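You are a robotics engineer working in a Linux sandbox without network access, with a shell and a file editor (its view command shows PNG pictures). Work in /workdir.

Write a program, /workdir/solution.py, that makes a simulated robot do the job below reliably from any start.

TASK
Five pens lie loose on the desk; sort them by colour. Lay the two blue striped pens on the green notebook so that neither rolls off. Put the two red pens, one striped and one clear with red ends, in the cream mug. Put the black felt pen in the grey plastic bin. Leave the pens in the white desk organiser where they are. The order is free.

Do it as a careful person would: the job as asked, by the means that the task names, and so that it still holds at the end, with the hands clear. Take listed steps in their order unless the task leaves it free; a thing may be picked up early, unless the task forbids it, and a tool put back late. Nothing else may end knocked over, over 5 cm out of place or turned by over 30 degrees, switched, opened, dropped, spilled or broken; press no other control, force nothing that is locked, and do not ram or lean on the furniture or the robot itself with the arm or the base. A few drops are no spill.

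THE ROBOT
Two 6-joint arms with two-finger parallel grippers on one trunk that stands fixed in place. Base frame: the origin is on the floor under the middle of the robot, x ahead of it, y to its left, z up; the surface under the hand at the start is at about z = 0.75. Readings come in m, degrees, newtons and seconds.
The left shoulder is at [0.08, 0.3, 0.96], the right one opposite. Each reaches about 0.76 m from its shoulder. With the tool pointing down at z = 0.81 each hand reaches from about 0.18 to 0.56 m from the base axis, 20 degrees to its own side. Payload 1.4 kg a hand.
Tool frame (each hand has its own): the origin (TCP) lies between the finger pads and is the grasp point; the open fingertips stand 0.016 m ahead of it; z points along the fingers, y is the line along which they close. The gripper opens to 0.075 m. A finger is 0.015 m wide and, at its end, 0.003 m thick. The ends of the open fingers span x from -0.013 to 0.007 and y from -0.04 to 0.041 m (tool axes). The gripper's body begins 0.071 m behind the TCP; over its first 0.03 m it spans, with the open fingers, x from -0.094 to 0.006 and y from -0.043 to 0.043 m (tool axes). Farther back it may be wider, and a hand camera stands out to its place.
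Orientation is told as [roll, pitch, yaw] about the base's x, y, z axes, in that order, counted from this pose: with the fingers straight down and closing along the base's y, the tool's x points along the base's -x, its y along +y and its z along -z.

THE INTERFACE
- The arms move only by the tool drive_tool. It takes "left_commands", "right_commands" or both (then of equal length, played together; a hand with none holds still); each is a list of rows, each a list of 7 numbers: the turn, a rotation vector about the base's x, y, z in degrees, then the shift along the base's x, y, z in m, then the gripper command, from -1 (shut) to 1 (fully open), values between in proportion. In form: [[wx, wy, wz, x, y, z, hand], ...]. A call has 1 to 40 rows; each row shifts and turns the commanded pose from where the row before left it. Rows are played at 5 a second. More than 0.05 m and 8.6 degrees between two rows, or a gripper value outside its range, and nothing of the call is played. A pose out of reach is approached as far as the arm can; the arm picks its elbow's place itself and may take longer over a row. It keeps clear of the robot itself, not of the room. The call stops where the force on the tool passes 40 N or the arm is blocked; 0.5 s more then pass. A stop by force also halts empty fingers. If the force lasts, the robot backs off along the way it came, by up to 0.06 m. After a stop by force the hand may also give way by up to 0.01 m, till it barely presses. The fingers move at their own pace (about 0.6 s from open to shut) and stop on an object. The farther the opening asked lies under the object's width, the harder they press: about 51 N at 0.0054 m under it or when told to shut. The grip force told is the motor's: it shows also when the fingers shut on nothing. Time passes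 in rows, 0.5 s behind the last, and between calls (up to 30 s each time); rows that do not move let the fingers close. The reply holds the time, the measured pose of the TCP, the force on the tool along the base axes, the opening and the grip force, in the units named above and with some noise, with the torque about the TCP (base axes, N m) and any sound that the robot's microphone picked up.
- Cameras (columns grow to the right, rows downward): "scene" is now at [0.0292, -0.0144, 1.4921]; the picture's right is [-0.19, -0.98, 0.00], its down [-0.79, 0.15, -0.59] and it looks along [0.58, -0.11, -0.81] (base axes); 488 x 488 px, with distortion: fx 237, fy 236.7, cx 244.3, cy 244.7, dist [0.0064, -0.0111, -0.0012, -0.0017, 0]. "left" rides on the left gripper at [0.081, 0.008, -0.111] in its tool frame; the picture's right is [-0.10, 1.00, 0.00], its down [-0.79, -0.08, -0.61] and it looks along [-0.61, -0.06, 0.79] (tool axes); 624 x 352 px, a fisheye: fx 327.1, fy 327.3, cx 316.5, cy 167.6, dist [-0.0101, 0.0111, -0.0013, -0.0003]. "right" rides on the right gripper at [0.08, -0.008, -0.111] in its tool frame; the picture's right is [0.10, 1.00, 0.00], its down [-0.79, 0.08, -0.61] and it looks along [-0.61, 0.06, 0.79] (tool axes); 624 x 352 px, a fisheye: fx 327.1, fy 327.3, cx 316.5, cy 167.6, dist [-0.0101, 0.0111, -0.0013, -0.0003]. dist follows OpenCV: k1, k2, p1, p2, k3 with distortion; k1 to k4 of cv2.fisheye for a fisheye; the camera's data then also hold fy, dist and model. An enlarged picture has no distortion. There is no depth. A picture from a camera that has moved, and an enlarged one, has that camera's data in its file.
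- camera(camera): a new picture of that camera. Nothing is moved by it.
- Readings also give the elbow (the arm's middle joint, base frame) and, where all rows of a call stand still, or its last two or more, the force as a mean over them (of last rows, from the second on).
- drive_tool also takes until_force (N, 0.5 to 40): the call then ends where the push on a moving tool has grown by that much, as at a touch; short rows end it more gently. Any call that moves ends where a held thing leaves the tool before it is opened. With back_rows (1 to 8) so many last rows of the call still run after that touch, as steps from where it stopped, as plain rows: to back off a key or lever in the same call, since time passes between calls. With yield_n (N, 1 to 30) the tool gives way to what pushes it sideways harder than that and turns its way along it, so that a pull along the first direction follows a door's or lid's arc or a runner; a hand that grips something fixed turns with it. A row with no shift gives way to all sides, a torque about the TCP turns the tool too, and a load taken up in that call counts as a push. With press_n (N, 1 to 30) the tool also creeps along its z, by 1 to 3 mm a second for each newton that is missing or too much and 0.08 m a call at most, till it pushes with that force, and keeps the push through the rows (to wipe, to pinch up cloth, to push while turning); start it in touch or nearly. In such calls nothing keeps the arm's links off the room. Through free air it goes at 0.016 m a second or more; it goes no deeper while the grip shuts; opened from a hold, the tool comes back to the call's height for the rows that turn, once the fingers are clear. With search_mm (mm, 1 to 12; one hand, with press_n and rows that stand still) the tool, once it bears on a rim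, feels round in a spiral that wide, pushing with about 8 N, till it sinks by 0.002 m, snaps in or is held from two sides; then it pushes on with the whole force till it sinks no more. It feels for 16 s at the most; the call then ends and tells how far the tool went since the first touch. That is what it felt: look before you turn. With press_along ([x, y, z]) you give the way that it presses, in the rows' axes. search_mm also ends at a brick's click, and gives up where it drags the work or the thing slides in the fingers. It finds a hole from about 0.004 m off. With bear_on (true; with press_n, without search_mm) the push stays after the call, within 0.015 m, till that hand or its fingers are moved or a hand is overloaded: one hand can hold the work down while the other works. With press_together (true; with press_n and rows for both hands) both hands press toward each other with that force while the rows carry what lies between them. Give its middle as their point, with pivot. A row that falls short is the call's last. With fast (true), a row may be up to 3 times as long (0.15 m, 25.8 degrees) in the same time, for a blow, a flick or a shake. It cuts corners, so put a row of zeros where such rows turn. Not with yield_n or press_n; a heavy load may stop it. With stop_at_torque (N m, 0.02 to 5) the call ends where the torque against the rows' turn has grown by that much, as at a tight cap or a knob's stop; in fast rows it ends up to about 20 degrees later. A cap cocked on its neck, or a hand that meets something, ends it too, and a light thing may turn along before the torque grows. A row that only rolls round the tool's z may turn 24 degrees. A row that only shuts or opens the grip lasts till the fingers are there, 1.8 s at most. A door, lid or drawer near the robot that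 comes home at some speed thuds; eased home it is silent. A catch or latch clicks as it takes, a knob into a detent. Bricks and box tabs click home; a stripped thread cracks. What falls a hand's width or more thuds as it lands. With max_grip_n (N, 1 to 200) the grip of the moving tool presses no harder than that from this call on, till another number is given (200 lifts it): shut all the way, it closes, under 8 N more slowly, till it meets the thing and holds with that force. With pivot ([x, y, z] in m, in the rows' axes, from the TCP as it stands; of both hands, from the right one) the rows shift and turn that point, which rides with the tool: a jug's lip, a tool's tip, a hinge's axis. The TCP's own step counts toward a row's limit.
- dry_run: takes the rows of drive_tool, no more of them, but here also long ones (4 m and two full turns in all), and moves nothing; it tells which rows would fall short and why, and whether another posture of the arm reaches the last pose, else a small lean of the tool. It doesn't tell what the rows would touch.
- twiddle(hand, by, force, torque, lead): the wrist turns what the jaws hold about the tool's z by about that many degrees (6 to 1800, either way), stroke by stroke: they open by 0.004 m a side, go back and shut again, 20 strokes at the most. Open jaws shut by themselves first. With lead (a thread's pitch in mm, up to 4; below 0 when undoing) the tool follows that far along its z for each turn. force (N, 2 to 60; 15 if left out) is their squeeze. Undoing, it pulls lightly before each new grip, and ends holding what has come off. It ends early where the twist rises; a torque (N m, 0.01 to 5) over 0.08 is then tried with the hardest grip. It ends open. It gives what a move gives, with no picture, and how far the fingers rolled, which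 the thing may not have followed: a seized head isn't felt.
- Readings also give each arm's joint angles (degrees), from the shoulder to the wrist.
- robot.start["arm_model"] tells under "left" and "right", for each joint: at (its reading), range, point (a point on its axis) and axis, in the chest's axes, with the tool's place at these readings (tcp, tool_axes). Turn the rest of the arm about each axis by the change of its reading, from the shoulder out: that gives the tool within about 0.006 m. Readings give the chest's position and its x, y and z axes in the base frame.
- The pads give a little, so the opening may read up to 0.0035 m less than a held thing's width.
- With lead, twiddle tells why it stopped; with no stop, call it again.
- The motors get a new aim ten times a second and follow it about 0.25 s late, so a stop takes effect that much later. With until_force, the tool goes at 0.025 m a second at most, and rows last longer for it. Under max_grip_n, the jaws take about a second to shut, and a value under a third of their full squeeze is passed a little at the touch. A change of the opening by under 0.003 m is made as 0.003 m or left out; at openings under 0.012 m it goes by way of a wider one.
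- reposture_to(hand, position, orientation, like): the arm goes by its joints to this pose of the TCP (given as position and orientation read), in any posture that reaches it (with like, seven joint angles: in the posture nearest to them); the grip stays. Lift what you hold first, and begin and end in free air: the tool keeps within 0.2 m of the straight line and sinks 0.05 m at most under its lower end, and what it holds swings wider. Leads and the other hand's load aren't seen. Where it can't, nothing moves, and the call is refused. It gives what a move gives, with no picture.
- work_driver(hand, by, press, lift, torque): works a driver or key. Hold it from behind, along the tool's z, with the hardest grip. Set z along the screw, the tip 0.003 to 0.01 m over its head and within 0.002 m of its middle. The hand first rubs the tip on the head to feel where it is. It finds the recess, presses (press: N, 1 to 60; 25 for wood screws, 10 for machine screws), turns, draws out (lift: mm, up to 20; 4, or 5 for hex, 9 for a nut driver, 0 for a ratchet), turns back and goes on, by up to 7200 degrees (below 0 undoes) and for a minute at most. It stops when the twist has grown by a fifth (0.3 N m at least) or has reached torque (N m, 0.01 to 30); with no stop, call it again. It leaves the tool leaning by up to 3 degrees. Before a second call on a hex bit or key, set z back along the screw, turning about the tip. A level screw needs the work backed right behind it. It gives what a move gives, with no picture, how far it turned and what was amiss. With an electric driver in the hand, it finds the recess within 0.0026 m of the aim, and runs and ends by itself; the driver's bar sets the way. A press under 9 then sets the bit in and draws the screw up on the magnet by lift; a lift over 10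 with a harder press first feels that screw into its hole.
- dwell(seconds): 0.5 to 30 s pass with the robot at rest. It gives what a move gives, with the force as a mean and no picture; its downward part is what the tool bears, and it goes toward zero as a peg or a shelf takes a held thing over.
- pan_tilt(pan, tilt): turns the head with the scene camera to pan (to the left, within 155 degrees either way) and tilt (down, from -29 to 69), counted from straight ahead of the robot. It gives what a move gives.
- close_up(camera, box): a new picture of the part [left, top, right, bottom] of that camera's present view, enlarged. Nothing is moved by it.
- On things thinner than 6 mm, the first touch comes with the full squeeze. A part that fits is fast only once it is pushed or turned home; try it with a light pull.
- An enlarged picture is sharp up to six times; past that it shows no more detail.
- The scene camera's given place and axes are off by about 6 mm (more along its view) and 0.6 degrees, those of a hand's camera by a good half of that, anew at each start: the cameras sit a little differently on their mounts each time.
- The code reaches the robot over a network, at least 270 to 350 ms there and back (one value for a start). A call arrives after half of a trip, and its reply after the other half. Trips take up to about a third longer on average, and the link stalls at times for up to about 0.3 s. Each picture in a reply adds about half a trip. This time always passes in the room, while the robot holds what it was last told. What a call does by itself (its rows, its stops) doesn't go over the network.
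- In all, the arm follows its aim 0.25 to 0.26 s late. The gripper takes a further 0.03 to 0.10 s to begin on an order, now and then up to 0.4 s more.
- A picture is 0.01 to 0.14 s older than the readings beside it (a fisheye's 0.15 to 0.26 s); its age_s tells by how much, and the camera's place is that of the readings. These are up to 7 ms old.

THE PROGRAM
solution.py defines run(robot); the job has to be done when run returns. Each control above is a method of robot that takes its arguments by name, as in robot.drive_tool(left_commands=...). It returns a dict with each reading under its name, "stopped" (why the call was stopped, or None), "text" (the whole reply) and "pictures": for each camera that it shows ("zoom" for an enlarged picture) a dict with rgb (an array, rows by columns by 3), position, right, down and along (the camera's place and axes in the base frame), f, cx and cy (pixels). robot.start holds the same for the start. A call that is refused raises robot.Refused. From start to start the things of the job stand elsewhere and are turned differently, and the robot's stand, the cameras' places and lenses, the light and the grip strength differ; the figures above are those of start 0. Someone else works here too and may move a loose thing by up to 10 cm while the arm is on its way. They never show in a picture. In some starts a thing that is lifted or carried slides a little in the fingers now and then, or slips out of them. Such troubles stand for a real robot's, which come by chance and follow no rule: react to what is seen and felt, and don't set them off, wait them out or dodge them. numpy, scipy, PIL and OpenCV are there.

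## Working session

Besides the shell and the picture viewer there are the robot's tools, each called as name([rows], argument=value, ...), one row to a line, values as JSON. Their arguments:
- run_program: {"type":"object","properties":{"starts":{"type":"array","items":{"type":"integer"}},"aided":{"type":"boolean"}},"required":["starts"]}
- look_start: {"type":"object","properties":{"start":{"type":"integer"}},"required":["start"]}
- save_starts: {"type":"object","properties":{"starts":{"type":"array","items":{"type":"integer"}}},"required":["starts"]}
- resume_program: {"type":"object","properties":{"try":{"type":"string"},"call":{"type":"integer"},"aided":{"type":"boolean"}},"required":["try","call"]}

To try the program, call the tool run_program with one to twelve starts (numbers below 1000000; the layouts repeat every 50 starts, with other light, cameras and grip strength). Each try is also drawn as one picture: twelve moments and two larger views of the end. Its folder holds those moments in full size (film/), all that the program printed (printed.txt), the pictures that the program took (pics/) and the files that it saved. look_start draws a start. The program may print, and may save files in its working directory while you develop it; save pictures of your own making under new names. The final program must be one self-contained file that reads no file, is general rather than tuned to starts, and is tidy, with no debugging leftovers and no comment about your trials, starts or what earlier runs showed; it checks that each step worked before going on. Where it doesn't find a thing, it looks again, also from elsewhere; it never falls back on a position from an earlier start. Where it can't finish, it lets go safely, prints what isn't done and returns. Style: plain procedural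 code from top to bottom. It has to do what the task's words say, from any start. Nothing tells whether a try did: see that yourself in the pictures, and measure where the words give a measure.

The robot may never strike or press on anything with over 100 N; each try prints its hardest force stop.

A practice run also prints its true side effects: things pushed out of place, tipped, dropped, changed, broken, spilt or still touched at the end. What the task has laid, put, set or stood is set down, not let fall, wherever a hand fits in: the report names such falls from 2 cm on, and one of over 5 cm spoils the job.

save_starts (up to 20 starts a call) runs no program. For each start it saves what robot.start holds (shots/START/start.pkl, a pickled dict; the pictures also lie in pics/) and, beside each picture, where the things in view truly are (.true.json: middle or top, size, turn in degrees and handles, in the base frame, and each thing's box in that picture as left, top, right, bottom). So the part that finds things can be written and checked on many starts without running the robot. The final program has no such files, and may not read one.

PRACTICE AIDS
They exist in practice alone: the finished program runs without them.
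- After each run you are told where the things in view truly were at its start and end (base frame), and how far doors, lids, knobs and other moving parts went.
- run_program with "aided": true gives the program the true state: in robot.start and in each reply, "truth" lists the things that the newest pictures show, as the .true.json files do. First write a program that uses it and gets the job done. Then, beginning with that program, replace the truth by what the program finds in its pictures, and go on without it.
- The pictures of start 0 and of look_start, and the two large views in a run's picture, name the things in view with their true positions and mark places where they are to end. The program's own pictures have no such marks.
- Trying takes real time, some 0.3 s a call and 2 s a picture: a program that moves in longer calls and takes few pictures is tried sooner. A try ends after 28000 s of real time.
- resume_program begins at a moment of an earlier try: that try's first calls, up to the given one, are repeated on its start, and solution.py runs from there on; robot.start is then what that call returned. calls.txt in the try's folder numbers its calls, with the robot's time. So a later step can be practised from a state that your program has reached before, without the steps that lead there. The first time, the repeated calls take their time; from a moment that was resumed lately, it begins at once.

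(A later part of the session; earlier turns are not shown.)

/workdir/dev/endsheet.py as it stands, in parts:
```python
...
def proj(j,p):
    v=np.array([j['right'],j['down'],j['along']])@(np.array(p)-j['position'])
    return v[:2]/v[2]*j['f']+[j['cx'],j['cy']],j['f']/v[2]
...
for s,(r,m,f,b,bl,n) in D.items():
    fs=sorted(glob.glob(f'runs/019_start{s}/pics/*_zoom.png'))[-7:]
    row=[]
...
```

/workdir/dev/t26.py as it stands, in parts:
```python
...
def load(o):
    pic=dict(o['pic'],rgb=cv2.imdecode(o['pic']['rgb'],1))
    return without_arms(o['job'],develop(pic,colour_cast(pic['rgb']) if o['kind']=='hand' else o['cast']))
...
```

View /workdir/dev/ends.png

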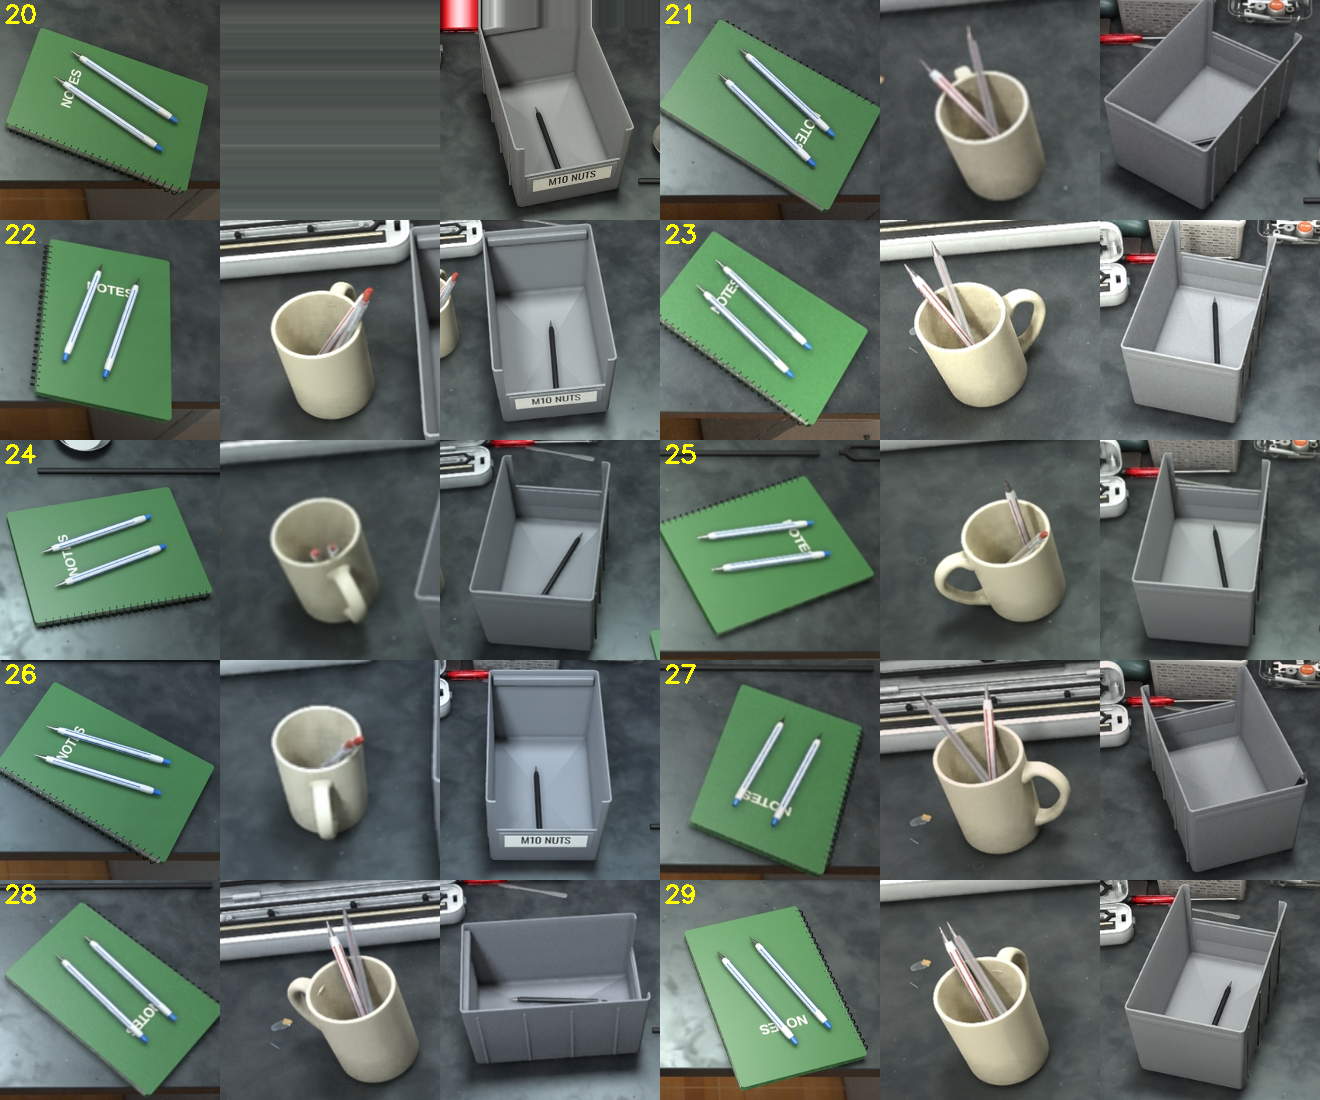

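```bash
cd /workdir && cat > dev/setb.py <<'EOF'
import glob,json,numpy as np,cv2
def top(s,lo,hi,c,hx=.14,hy=.22,z=.754):
    x,y=np.meshgrid(np.linspace(c[0]+hx,c[0]-hx,int(2000*hx)),np.linspace(c[1]+hy,c[1]-hy,int(2000*hy)),indexing='ij')
    P=np.dstack([x,y,0*x+z]); out=np.zeros(P.shape,np.uint8)
    fs=[f for f in glob.glob(f'runs/019_start{s}/pics/*_zoom.png') if lo<=int(f.split('/')[-1][:3])<=hi]
    for fn in sorted(fs,key=lambda f:json.load(open(f[:-4]+'.json'))['f']):
        j=json.load(open(fn[:-4]+'.json')); im=cv2.imread(fn)
        v=(P-j['position'])@np.array([j['right'],j['down'],j['along']]).T
        u=(v[...,:2]/v[...,2:]*j['f']+[j['cx'],j['cy']]).astype(np.float32)
        ok=(u>1).all(2)&(u<np.array(im.shape[1::-1])-2).all(2)
        out[ok]=cv2.remap(im,u[...,0],u[...,1],1)[ok]
    cv2.putText(out,f'{s} pics {lo}-{hi}',(4,18),0,.55,(0,255,255),1); return out
R=[(20,(237,248),(276,285),(.417,.05),'259_left'),(21,(72,79),(98,105),(.367,0),'090_right'),(22,(175,182),(200,206),(.367,.05),'192_right'),(23,(176,184),(202,209),(.317,.05),'188_left'),(25,(74,81),(100,107),(.367,.05),None)]
rows=[]
for s,a,b,c,h in R:
    third=cv2.resize(cv2.imread(f'runs/019_start{s}/pics/{h}.png'),(440,280)) if h else top(20,371,382,(.56,.32),z=.845)
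    rows.append(np.hstack([top(s,*a,c),top(s,*b,c),third]))
cv2.imwrite('dev/setb.png',np.vstack(rows))
EOF
python3 dev/setb.py
```

```text
(no output)
```

View /workdir/dev/setb.png

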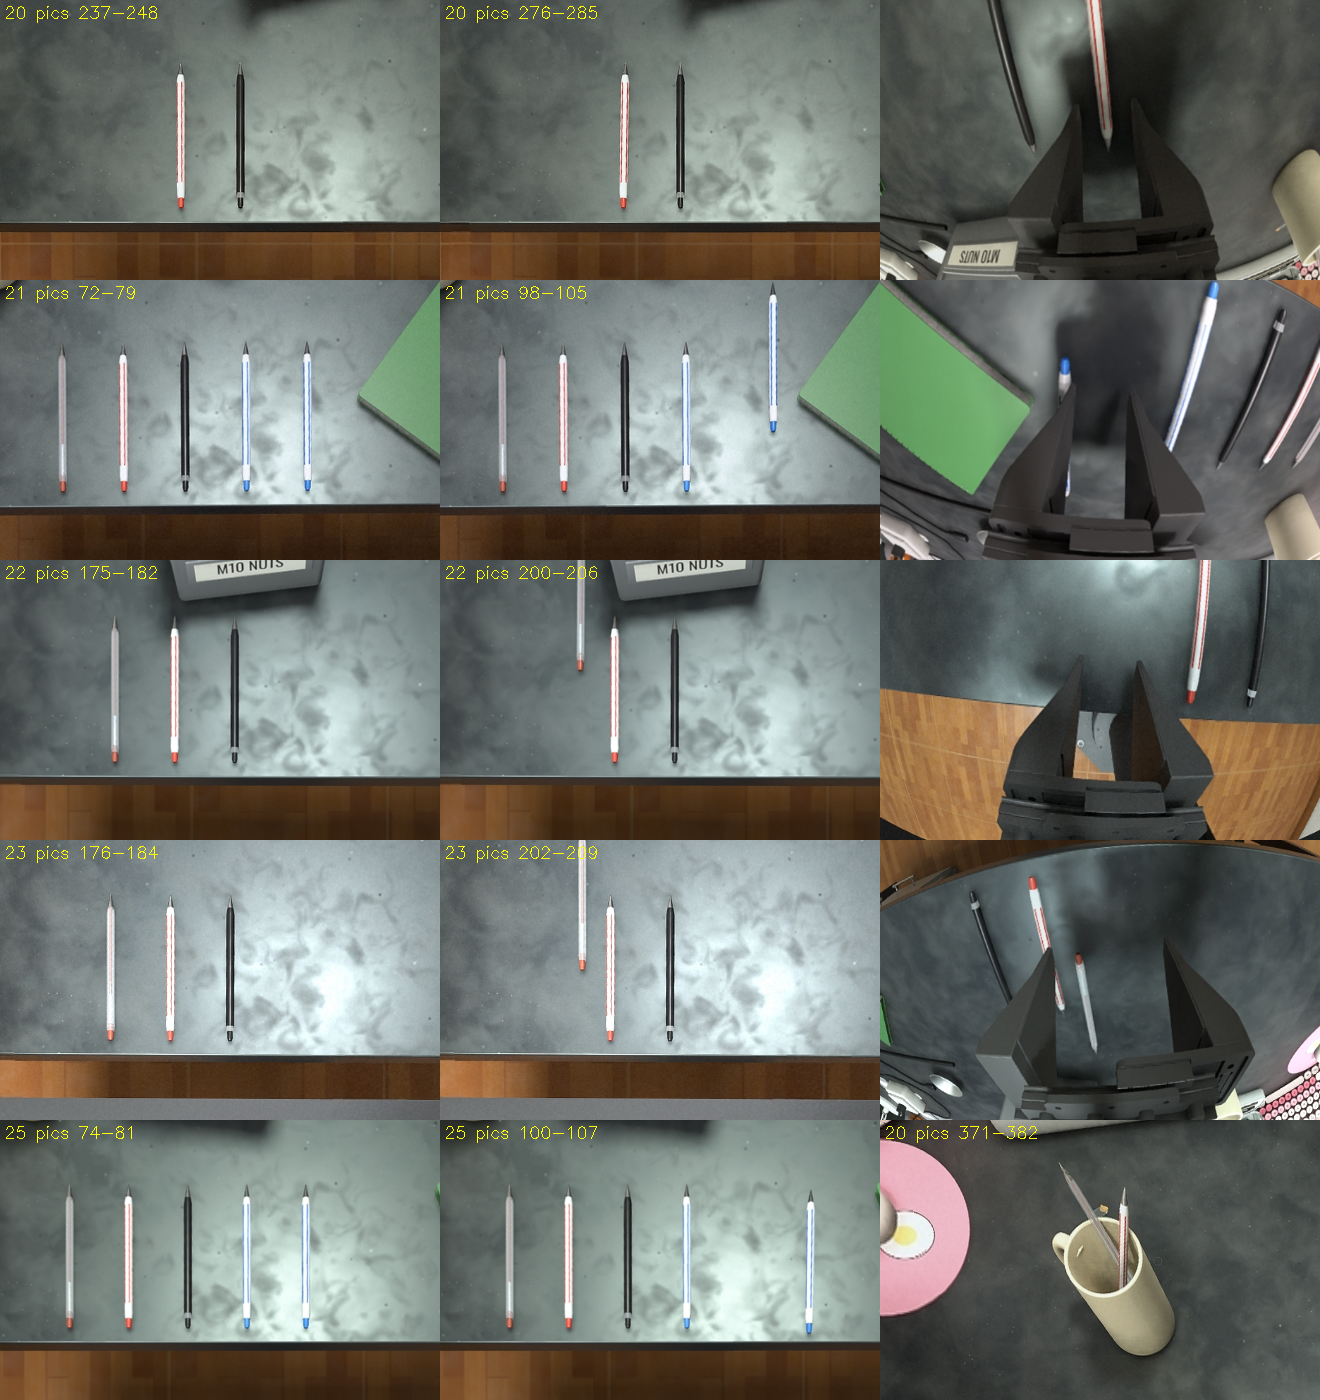

